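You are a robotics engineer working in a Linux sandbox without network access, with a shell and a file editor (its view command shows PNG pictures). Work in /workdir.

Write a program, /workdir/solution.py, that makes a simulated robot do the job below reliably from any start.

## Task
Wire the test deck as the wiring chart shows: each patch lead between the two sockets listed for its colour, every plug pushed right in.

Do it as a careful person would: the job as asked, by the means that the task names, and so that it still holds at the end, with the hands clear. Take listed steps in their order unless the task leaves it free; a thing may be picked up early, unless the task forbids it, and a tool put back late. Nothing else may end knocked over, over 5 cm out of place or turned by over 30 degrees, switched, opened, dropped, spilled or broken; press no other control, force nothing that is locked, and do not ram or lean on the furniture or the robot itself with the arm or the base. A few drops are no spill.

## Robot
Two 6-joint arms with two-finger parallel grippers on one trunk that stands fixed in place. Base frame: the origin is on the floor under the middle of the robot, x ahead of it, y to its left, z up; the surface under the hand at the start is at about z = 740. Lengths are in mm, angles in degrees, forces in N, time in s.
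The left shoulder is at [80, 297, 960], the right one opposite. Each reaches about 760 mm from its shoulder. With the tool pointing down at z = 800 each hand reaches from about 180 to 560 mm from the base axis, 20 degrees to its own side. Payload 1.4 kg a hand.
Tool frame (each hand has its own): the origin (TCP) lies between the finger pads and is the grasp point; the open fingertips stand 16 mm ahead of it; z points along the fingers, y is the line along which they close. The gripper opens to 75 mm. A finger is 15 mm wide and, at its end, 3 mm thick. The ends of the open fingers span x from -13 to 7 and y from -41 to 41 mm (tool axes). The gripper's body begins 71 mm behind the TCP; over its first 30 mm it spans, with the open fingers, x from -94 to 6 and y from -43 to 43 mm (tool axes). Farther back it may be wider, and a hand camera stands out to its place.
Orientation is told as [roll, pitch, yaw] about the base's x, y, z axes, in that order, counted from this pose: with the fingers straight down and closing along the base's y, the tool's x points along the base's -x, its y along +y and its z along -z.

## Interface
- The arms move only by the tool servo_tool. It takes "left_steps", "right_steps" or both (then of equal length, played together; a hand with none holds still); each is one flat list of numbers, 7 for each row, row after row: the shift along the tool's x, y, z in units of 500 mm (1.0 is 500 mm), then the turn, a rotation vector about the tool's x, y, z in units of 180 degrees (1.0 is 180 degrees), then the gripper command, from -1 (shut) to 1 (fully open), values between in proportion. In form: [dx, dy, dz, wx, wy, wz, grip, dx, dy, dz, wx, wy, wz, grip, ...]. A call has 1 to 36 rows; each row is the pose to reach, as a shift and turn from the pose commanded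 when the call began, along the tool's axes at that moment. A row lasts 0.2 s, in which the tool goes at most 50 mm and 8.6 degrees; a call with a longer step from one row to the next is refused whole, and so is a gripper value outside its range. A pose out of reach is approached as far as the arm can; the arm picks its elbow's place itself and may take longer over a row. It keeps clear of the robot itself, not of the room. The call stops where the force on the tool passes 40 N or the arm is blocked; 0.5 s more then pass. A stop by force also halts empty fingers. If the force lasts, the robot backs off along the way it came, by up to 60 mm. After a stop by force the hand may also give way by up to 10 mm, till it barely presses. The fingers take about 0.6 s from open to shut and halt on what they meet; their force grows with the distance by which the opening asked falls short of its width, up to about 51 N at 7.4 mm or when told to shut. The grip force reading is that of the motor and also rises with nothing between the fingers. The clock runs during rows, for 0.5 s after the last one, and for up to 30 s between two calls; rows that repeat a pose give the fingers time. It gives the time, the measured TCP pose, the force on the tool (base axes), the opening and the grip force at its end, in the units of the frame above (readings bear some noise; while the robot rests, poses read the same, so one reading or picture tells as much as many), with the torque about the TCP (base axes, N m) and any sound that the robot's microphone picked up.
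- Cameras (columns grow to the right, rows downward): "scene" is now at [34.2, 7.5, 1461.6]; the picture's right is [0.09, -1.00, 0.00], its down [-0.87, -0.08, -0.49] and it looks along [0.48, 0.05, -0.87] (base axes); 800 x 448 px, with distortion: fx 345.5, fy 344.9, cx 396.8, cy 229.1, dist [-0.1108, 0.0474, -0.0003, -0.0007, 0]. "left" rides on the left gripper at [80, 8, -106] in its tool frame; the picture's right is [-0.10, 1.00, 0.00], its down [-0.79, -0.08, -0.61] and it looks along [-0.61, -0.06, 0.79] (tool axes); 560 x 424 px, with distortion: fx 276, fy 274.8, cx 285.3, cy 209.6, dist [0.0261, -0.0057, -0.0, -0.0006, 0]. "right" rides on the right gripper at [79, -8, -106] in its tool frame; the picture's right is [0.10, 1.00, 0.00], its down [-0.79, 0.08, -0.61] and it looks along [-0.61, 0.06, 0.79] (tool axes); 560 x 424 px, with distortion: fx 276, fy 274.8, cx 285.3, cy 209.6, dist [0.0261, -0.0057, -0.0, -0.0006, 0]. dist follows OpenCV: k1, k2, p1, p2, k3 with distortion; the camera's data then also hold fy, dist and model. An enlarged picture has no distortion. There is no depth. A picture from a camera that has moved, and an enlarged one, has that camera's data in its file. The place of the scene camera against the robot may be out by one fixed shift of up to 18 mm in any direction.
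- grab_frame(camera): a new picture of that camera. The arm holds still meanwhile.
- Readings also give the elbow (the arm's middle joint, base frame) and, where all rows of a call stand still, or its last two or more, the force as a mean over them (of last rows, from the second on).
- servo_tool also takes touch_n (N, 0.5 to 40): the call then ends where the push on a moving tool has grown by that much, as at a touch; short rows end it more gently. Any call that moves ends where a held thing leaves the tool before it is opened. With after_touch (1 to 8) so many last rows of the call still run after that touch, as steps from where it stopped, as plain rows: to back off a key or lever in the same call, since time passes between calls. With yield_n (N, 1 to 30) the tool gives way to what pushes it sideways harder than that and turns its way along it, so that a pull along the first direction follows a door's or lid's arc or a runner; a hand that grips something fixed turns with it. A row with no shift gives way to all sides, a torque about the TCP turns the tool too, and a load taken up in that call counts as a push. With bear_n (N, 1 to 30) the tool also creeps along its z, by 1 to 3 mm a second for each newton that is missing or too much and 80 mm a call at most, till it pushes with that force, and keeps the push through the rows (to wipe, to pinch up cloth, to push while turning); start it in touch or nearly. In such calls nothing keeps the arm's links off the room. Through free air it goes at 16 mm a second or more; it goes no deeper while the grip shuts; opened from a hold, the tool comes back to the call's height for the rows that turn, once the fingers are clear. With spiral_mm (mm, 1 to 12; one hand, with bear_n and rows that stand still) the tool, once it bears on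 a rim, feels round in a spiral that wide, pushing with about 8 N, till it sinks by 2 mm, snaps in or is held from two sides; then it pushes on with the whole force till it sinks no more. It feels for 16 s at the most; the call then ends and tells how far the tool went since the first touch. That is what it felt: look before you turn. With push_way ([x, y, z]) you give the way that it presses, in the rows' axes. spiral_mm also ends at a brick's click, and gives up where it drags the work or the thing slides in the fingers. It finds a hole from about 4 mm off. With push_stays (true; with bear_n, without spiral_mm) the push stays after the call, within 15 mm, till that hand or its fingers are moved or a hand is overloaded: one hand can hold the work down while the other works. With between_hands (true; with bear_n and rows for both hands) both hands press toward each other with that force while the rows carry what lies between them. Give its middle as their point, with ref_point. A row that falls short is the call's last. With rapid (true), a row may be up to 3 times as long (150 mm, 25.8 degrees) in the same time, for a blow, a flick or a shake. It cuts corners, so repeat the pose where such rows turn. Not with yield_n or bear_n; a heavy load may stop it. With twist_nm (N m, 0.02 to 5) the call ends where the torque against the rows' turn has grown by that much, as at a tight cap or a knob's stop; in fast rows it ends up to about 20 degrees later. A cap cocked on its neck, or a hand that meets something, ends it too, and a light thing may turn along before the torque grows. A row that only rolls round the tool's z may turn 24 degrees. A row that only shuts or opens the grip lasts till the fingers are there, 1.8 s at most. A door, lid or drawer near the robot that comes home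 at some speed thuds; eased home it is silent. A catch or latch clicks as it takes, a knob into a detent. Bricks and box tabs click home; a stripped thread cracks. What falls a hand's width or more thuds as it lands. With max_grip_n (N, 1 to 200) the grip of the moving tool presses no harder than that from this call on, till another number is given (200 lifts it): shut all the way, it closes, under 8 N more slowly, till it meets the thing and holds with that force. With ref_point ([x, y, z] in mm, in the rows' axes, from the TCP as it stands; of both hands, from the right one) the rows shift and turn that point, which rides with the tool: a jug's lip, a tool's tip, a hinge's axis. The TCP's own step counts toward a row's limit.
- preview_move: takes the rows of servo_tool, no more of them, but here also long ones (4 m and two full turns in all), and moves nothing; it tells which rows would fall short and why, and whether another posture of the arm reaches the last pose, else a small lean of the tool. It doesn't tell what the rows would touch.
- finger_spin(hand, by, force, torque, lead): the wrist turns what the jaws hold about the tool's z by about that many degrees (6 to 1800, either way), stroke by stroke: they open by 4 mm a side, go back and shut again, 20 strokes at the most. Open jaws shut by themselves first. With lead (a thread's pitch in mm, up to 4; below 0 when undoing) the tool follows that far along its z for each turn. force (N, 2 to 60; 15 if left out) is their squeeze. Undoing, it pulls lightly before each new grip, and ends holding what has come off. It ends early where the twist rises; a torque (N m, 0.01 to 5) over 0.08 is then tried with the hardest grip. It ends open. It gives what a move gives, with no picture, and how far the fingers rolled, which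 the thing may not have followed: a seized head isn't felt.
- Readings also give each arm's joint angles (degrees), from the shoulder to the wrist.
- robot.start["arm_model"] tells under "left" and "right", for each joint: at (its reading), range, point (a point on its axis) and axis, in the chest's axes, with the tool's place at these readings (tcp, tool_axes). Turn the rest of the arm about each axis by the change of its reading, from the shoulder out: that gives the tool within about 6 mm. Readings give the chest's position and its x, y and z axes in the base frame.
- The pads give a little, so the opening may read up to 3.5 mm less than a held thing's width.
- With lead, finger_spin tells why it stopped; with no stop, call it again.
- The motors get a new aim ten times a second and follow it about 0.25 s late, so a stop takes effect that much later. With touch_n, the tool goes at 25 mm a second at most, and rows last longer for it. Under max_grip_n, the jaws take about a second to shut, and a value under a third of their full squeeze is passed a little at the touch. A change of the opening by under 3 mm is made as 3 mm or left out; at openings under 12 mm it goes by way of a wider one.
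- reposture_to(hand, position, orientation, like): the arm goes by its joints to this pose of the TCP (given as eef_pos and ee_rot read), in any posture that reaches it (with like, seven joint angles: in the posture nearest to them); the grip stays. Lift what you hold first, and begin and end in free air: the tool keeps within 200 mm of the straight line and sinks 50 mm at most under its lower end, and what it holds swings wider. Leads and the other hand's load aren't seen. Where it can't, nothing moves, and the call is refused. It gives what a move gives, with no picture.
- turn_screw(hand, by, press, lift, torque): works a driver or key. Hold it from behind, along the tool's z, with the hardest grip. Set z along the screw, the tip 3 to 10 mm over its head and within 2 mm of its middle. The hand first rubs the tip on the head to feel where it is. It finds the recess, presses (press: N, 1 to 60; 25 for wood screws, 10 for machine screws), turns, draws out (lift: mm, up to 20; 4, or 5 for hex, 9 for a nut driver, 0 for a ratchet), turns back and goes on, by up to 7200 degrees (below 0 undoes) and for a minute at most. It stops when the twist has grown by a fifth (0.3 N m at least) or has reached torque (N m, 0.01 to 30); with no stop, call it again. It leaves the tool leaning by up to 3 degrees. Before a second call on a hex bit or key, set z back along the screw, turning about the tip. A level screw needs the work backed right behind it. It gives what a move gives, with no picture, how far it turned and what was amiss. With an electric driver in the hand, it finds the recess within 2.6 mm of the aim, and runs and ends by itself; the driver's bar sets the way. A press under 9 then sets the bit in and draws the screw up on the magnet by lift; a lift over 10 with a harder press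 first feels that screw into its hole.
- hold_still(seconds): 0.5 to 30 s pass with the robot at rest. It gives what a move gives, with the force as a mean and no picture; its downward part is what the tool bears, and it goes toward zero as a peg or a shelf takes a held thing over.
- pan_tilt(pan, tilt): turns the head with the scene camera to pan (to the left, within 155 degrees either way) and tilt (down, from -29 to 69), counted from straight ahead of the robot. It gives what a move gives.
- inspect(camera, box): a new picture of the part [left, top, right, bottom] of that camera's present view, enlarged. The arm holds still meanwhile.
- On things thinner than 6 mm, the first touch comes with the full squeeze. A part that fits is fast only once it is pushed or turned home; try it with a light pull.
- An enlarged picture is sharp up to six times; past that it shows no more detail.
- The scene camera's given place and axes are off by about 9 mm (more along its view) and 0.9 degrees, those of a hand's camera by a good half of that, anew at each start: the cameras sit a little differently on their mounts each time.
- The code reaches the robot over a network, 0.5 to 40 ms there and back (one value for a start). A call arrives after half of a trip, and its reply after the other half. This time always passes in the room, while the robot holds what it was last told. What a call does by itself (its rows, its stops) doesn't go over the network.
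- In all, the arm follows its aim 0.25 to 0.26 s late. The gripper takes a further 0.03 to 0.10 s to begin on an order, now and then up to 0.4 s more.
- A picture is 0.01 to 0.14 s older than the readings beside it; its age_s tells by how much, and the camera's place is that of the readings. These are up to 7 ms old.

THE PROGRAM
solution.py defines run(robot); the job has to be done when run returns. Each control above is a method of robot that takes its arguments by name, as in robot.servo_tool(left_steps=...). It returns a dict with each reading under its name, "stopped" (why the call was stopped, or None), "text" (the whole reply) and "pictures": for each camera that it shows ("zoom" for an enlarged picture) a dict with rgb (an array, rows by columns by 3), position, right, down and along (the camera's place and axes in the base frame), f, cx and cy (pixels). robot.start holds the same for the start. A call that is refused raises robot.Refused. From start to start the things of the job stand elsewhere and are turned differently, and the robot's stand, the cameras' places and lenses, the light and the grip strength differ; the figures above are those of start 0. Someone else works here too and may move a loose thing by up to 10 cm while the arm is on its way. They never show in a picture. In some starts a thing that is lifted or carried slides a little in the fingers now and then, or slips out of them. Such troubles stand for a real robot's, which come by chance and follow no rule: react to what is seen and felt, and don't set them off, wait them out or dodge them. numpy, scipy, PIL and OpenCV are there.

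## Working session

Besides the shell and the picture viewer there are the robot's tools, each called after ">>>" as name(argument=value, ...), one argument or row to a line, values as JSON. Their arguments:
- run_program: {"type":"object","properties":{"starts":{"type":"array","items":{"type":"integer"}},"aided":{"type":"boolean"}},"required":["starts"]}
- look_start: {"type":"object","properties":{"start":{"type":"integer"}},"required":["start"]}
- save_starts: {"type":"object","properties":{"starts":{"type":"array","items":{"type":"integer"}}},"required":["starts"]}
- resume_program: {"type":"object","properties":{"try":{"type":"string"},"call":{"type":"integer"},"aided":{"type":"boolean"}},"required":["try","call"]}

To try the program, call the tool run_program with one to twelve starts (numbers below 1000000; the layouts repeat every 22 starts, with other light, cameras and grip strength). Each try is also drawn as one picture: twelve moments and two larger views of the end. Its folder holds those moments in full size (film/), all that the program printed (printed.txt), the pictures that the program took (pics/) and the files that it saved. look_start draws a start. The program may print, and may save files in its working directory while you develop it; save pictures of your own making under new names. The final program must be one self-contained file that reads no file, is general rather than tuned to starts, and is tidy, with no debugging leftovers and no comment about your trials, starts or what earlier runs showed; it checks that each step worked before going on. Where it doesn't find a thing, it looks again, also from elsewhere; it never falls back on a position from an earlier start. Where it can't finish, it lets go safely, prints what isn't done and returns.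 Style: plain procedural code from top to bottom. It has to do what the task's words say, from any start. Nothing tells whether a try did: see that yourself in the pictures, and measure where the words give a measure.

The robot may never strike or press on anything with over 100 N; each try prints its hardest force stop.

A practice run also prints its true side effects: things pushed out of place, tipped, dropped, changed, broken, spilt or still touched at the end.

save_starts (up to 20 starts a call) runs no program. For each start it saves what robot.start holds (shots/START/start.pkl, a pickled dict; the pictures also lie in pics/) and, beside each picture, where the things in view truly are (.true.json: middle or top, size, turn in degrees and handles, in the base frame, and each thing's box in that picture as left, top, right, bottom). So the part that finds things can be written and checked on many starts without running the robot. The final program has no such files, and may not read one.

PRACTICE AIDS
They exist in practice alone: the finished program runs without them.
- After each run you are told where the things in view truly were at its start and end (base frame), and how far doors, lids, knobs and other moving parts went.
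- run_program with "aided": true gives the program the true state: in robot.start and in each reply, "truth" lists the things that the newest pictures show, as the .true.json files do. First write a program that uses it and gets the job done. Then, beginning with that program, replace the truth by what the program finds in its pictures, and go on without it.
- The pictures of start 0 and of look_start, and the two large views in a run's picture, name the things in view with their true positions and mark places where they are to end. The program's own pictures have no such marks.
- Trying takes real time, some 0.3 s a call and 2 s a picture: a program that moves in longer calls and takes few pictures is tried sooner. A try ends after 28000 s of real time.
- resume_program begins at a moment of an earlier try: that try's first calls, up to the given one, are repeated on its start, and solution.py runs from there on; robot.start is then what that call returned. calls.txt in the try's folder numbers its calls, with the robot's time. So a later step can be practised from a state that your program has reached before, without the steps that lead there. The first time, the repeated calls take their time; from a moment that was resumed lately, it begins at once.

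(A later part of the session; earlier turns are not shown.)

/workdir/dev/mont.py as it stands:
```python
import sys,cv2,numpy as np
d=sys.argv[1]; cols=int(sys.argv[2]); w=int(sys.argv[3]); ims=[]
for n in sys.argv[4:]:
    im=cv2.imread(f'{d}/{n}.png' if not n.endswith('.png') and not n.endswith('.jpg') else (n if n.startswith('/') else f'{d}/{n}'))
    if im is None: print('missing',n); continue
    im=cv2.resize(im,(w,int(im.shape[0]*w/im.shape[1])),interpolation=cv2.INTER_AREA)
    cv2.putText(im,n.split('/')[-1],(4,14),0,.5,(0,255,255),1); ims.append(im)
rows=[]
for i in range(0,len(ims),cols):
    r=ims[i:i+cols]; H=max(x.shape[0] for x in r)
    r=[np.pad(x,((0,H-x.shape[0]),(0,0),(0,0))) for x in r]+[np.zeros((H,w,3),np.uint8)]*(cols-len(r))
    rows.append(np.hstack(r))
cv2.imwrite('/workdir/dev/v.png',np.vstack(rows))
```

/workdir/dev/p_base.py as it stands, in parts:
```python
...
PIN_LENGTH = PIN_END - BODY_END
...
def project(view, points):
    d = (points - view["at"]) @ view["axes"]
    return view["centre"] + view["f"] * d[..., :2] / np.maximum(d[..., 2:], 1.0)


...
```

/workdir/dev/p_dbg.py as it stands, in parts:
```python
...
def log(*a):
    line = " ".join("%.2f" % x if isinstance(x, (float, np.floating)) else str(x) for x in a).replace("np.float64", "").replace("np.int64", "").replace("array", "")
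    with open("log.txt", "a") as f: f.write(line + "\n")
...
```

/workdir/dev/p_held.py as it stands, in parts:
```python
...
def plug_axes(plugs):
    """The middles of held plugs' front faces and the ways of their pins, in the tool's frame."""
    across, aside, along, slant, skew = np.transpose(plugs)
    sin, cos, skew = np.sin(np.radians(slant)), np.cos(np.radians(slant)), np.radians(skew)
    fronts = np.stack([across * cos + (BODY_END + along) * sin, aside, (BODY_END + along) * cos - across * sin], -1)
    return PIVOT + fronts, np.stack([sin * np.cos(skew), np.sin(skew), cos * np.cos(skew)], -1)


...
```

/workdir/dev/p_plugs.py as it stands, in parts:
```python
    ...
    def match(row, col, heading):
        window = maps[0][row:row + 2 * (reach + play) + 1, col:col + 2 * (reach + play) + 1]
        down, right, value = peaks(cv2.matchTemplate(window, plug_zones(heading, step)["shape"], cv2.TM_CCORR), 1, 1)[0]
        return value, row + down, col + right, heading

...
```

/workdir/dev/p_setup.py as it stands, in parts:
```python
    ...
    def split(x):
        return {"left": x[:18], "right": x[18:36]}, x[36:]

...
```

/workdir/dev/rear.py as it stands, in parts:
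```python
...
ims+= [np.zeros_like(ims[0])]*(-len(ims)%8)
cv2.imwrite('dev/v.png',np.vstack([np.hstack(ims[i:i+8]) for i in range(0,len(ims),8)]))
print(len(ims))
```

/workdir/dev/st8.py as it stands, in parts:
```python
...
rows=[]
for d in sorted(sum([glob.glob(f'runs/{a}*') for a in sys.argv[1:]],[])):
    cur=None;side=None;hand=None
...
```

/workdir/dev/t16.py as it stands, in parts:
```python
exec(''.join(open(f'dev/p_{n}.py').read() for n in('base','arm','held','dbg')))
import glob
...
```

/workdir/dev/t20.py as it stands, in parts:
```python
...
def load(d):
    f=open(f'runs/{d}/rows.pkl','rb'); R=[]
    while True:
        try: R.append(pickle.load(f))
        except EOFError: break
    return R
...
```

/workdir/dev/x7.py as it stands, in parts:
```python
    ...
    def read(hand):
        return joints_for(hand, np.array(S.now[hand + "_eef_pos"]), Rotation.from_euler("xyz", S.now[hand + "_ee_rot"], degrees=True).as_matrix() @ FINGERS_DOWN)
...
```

```bash
cd /workdir; grep -m6 -E "push|home" runs/027_start35/log.txt; cat > dev/pu.py <<'E'
import glob,re,collections,sys
num=lambda l:[float(x) for x in re.findall(r'-?\d+\.?\d*',l)]
for run in sys.argv[1:]:
    C=collections.Counter()
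    for d in sorted(glob.glob(f'runs/{run}*')):
        seq=[];out=[]
        def end():
            if len(seq)>2: out.append(f'{col} h{h:.0f} '+' '.join(f'{z:.0f}{"!" if s else ""}' for f,z,s,xy in seq))
            if seq: C[(len(seq),seq[-1][0],seq[-1][2])]+=1
        for l in open(f'{d}/log.txt'):
            if l.startswith('   aim') or re.match(r'[a-z]+ t=',l): end(); seq=[]
            if l.startswith('   aim'): h=num(l)[3]
            if l.startswith('   push') :
                n=num(l)
                if n[0]!=2: seq.append((int(n[0]),n[3],'snap' in l,round((n[1]**2+n[2]**2)**.5,1)))
            if re.match(r'[a-z]+ t=',l): col=l.split()[0][:3]+l.split()[2]
        end(); print(d[5:],' | '.join(out))
    print(run,sorted(C.items()))
E
python3 dev/pu.py 027 031
```

```text
   push 14 [ -1.6   0.8 -11.1] [-3.3, -1.9, 11.9] None
   push 23 [ -0.9   0.3 -19.1] [-6.1, -1.5, 21.6] snap
   push 2 [ -0.9   0.7 -15.9] [-3.0, -0.7, 6.3] None
   push 14 [ 3.4 -2.4  4.7] [-2.4, -2.2, 12.6] None
   push 2 [ 3.4 -2.1  6.1] [-0.5, -1.1, 5.7] None
   push 14 [-0.6 -1.  -9.8] [-0.9, -0.7, 10.8] None
027_start34 pur#70 h-20 -12 -15 -20!
027_start35 red#260 h-10 -12 -17 -19 -19 -20 -20 | red#260 h-10 -13 -17 -20 -20 -20 -21 | red#260 h-10 -12 -14 -16 -17 -18 -20
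027_start36 
027_start37 pur#91 h-20 -9 -13 -18! | red#222 h20 -10 -12 -13 -15 -18 -17 | red#222 h20 -12 -14 -15 -16 -17 -19 | red#222 h20 -8 -9 -12 -12 -12 -14 | red#222 h20 -9 -10 -11 -13 -14 -16
027_start38 
027_start39 pur#70 h-20 -12 -16 -22! | gre#388 h-20 -10 -12 -13 -15 -19 -20 | gre#388 h-20 -10 -12 -13 -13 -17 -17 | gre#388 h-20 -10 -12 -13 -14 -18 -18 | gre#388 h-20 -11 -13 -14 -15 -18 -20!
027 [((1, 14, False), 6), ((1, 14, True), 2), ((2, 23, True), 18), ((3, 30, True), 3), ((6, 30, False), 10), ((6, 30, True), 1)]
031_start34 pur#125 h60 -12 -14 -22! | yel#351 h-60 -11 -15 -20 -24! | gre#436 h-20 -9 -10 -20! | whi#687 h50 -11 -14 -23!
031_start35 pur#190 h-60 -12 -15 -28! | red#293 h-60 -11 -12 -22 -28 -30
031_start36 
031_start37 pur#122 h-60 -9 -12 -20! | red#223 h20 -12 -16 -22! | yel#319 h-50 -9 -12 -19! | gre#533 h-60 -10 -13 -21! | whi#660 h20 -12 -15 -20! | whi#724 h20 -11 -12 -22! | whi#757 h20 -14 -15 -24! | whi#790 h20 -13 -16 -20 -20 -23 | whi#856 h20 -12 -15 -20! | bla#1192 h60 -10 -16 -21! | ora#1251 h-20 -12 -14 -20!
031_start38 red#407 h-60 -11 -16 -22! | bla#1104 h60 -12 -13 -28!
031_start40 red#274 h-60 -11 -15 -18! | whi#642 h20 -10 -13 -22! | whi#695 h50 -13 -17 -17! | blu#1124 h-60 -11 -15 -20! | bla#1280 h60 -11 -12 -25! | ora#1440 h50 -12 -13 -25!
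031_start41 pur#269 h-50 -11 -13 -19! | red#466 h-30 -10 -12 -18! | yel#541 h20 -10 -13 -21! | whi#1040 h20 -10 -10 -22!
031_start42 pur#92 h40 -10 -14 -24! | red#428 h-60 -15 -19 -24! | yel#502 h0 -14 -17 -23! | gre#979 h-20 -10 -13 -32 | gre#1113 h20 -11 -14 -23! | blu#1570 h-30 -9 -13 -19!
031_start43 bla#987 h50 -12 -14 -24! | ora#1047 h-20 -10 -13 -21! | ora#1101 h-20 -11 -15 -21!
031 [((1, 14, False), 46), ((1, 14, True), 27), ((2, 23, True), 81), ((3, 30, False), 1), ((3, 30, True), 34), ((4, 30, True), 1), ((5, 30, False), 2)]
```

```bash
cd /workdir; cat > dev/ring.py <<'E'
import sys,re,glob,pickle
exec(''.join(open(f'dev/p_{n}.py').read() for n in ('base','held')))
num=lambda l:[float(x) for x in re.findall(r'-?\d+\.?\d*',l)]
def ring(view, plug, depth, radius):
    front, way = plug_axes(plug)
    back = np.cross([0, 1, 0], way)
    angles = np.radians(np.arange(-120, 121, 6))[:, None]
    return project(view, front + (PIN_LENGTH + depth) * way + radius * (np.cos(angles) * back + np.sin(angles) * [0, 1, 0]))
res=[]
for d in sorted(sum([glob.glob(f'runs/{a}*') for a in sys.argv[1:]],[])):
    files=sorted(glob.glob(d+'/in_*.pkl'),key=lambda f:int(f.split('_')[-2])); k=0; seq=[]
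    for l in open(f'{d}/log.txt'):
        if l.startswith('   side'): n=num(l); plug=np.array([n[1],0,n[2],n[3],0])
        elif l.startswith('   own'): n=num(l); plug=plug+n[1:6]; call=n[0]; seq=[]
        elif l.startswith('   push 2 '):
            f=[f for f in files if int(f.split('_')[-2])>call][0]
            if seq[-1][3]>-7: continue
            view=pickle.load(open(f,'rb'))
            px=ring(view,plug,min(max(seq[-1][3]+1,-30),0),9.5)
            im=cv2.GaussianBlur(view['rgb'].astype(np.float32),(0,0),2)
            col=np.log(np.array([map_coordinates(im[...,c],[px[:,1],px[:,0]],order=1) for c in range(3)]).T+12)
            score=abs(col[3:]-col[:-3]).max()
            res.append((score,d[5:8]+'/'+d[-2:]+' '+f.split('in_')[-1][:-4]+' n%d'%len(seq),view['rgb'],px))
        elif l.startswith('   push'): seq.append(num(l))
res.sort(key=lambda r:-r[0]); print(len(res),np.percentile([r[0] for r in res],[10,30,50,60,70,80,90]).round(2))
ims=[]
for s,name,rgb,px in [r for r in res if not r[1].endswith(('n1','n2'))][:48]:
    im=rgb[:,:,::-1].copy()
    for p in px: cv2.circle(im,tuple(int(round(v)) for v in p),2,(0,255,0),-1)
    H,W=im.shape[:2]; im=cv2.resize(im[int(H*.25):int(H*.9),int(W*.25):int(W*.75)],(230,225),interpolation=cv2.INTER_AREA)
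    cv2.putText(im,'%.2f %s'%(s,name),(2,12),0,.42,(0,255,255),1); ims.append(im)
ims+= [np.zeros_like(ims[0])]*(-len(ims)%8)
cv2.imwrite('dev/v.png',np.vstack([np.hstack(ims[i:i+8]) for i in range(0,len(ims),8)]))
E
python3 dev/ring.py 031
```

```text
147 [0.18 0.73 0.79 0.82 0.87 0.93 1.11]
```

View /workdir/dev/v.png

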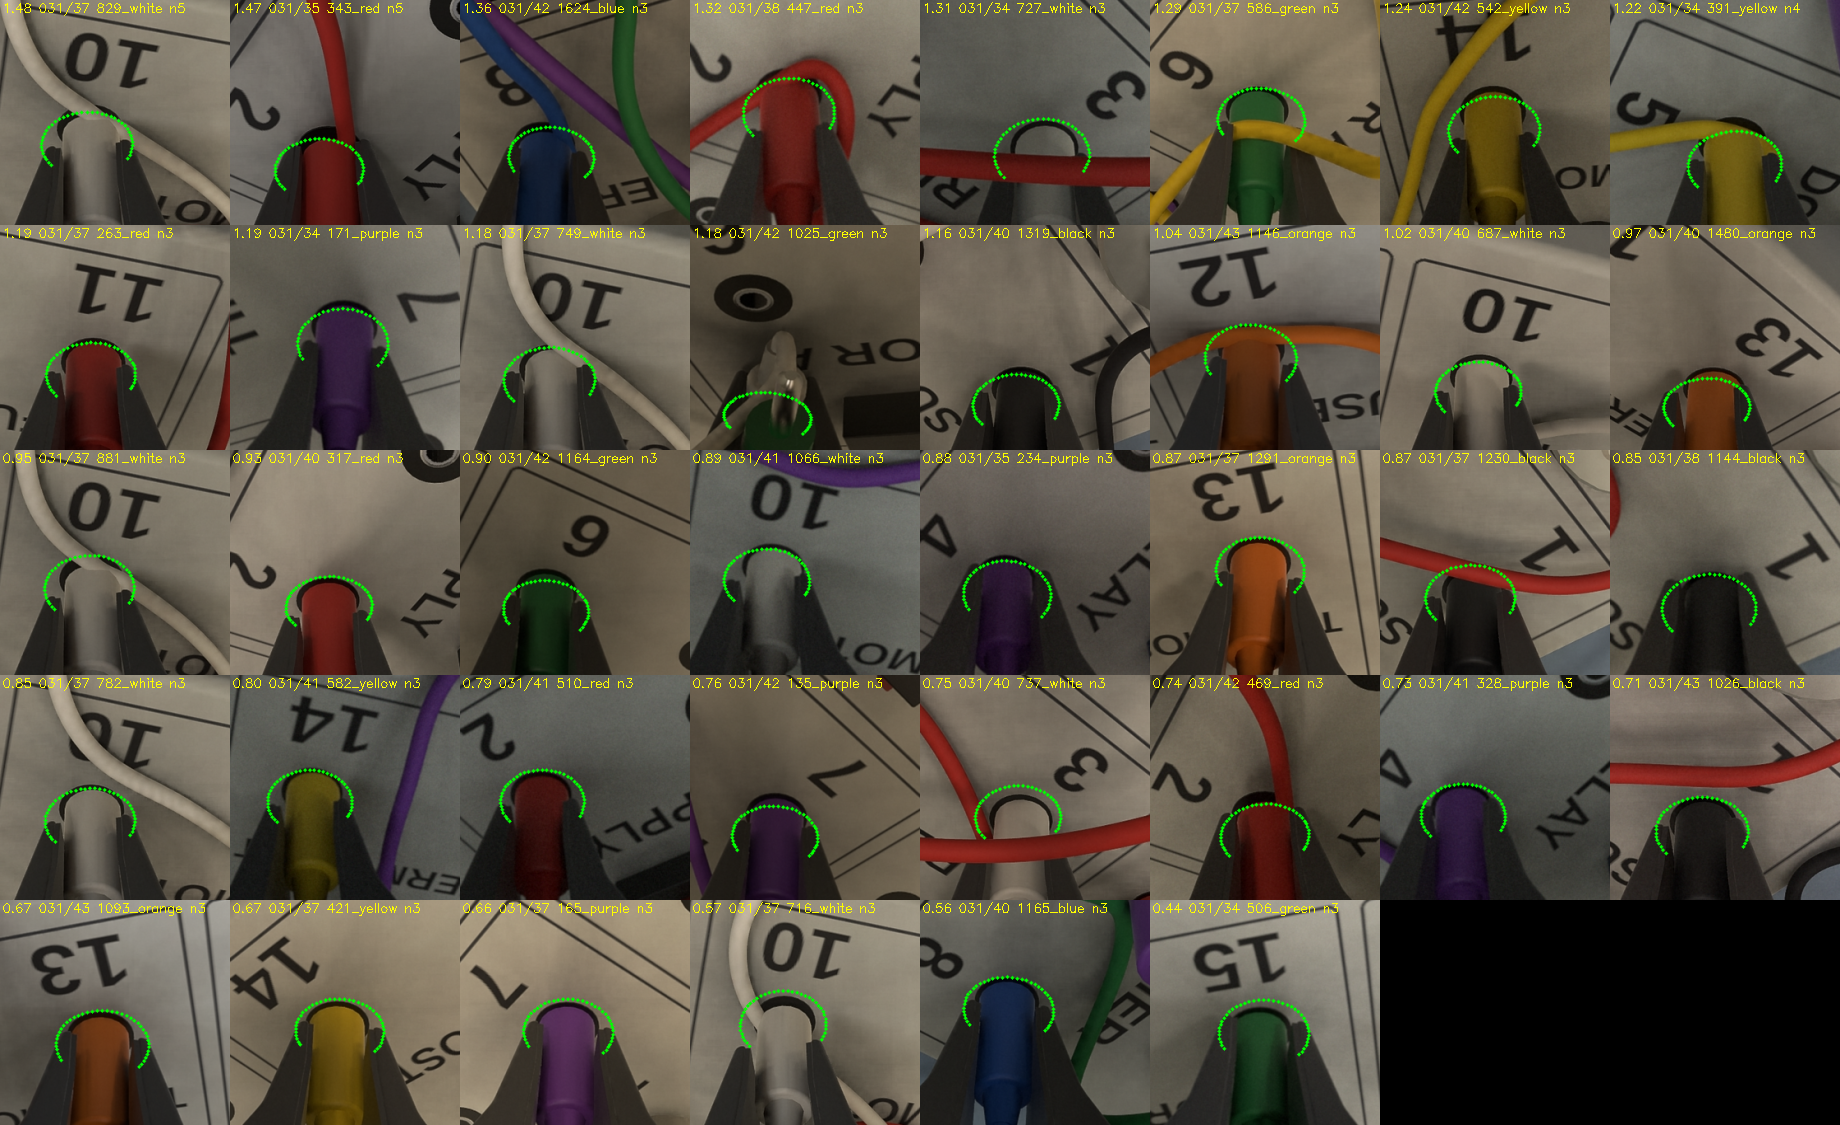

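```bash
cd /workdir; python3 - <<'E'
s=open('dev/ring.py').read()
s=s.replace("np.arange(-120, 121, 6)","np.arange(-96, 97, 6)")
a=s.index("            px=ring("); b=s.index("            res.append")
s=s[:a]+"""            im=cv2.GaussianBlur(view['rgb'].astype(np.float32),(0,0),1.5)
            best=[]
            for more in np.arange(-1,8.1,0.5):
                px=ring(view,plug,seq[-1][3]+more,9)
                col=np.log(np.array([map_coordinates(im[...,c],[px[:,1],px[:,0]],order=1) for c in range(3)]).T+12)
                best.append((abs(col[2:]-col[:-2]).max(),more,px))
            score,more,px=min(best,key=lambda b:b[0])
"""+s[b:]
s=s.replace("' n%d'%len(seq)","' %d'%more+' n%d'%len(seq)")
s=s.replace("[r for r in res if not r[1].endswith(('n1','n2'))][:48]","res[:48]")
open('dev/ring.py','w').write(s)
E
python3 dev/ring.py 031
```

```text
147 [0.05 0.06 0.08 0.09 0.12 0.36 0.64]
```

View /workdir/dev/v.png

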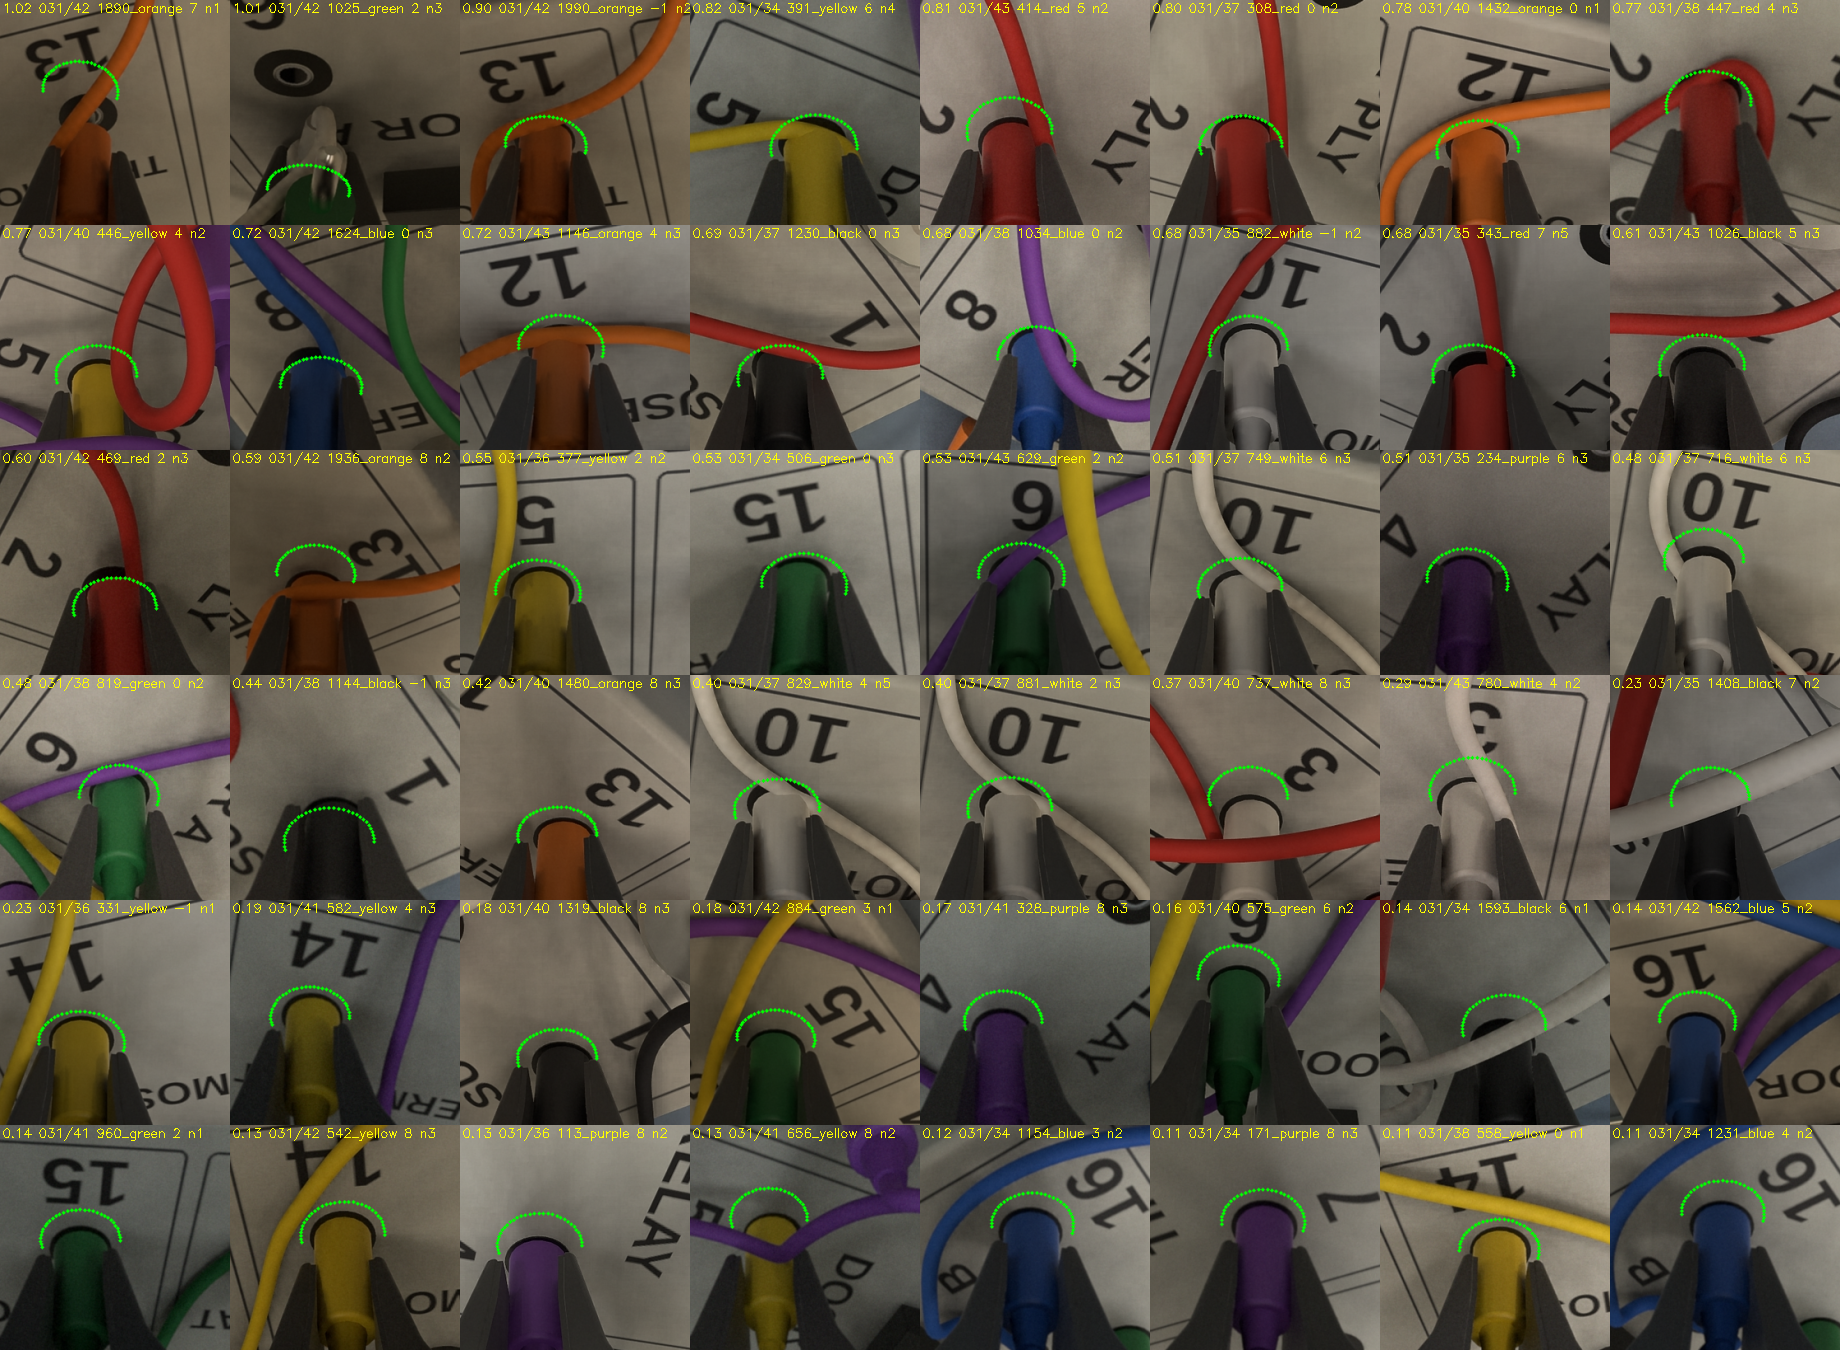

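```bash
cd /workdir; grep -E "^#(148[3-8]|150[5-9]) " runs/031_start42/trace.txt | cut -c1-260; ls runs/031_start42/f_14[5-9]* runs/031_start42/f_15[01]*; R=/workdir/runs; python3 dev/mont.py x 3 640 $(ls $R/031_start37/f_*purple.jpg | head -1) $(ls $R/031_start40/f_*purple.jpg | head -1) $(ls $R/031_start41/f_*purple.jpg | head -1) $(ls $R/031_start42/f_14[7-9]*blue.jpg $R/031_start42/f_151*blue.jpg)
```

```text
#1483 t2543.1 r5206 r n8 pick p[343.5 -25.6 757.6] e[ -0.4   0.  106. ] F[-1.1  0.6  1.8] op23.8 gf1   
#1484 t2544.6 r5211 r n3 set_grip p[343.3 -25.6 757.6] e[ -0.3   0.  105.9] F[ 0.8 -0.6  2.6] op10.7 gf58 {'max_grip_n': 200}  
#1485 t2545.9 r5216 r n3 pick p[344.  -26.5 795.8] e[ -0.4  -0.  105.9] F[-0.2  0.2 -0.6] op10.7 gf58   
#1486 t2547.8 r5223 r n6 rise p[344.2 -27.7 897.8] e[  0.3  -0.  105.9] F[ 0.4  0.6 -1.7] op10.7 gf58   
#1487 t2555.1 r5256 r n36 lay_out p[ 371.7 -209.1 1027.7] e[ 16.4 -20.8   0. ] F[ 2.4  2.9 -5.3] op10.7 gf58  stopped in row 29 (right hand): the force on the tool passed its limit at 46 N (the readings are from after th 
#1488 t2556.4 r5260 l n3 set_grip p[331.8 391.6 981.6] e[ 0.2 -0.4 -0. ] F[ 0.7 -0.5 -0.1] op23.5 gf0   
#1505 t2580.4 r5314 r n8 pick p[ 354.5 -151.6  759.5] e[-15.    0.1 107.7] F[-1.1  1.2  4.3] op23.8 gf0   
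#1506 t2582.1 r5321 r n3 set_grip p[ 355.9 -151.   759.2] e[-15.4   0.  107.6] F[0.  0.3 0.2] op10.4 gf56 {'max_grip_n': 200}  
#1507 t2583.7 r5327 r n3 pick p[ 352.6 -154.   796.5] e[-14.4  -0.1 107.9] F[-0.8  0.6 -0.9] op10.4 gf57   
#1508 t2585.6 r5334 r n6 rise p[ 352.5 -153.6  899. ] e[  0.6   0.  107.9] F[-2.6 -0.6 -0.8] op10.4 gf56   
#1509 t2592.1 r5367 r n35 lay_out p[ 354.7 -235.8 1033.4] e[ 18.7 -20.9   0.5] F[ 4.4  4.7 -4.6] op10.7 gf57  stopped in row 25 (right hand): the force on the tool passed its limit at 46 N (the readings are from after th 
runs/031_start42/f_1451_blue.jpg
runs/031_start42/f_1472_blue.jpg
runs/031_start42/f_1494_blue.jpg
runs/031_start42/f_1516_blue.jpg
```

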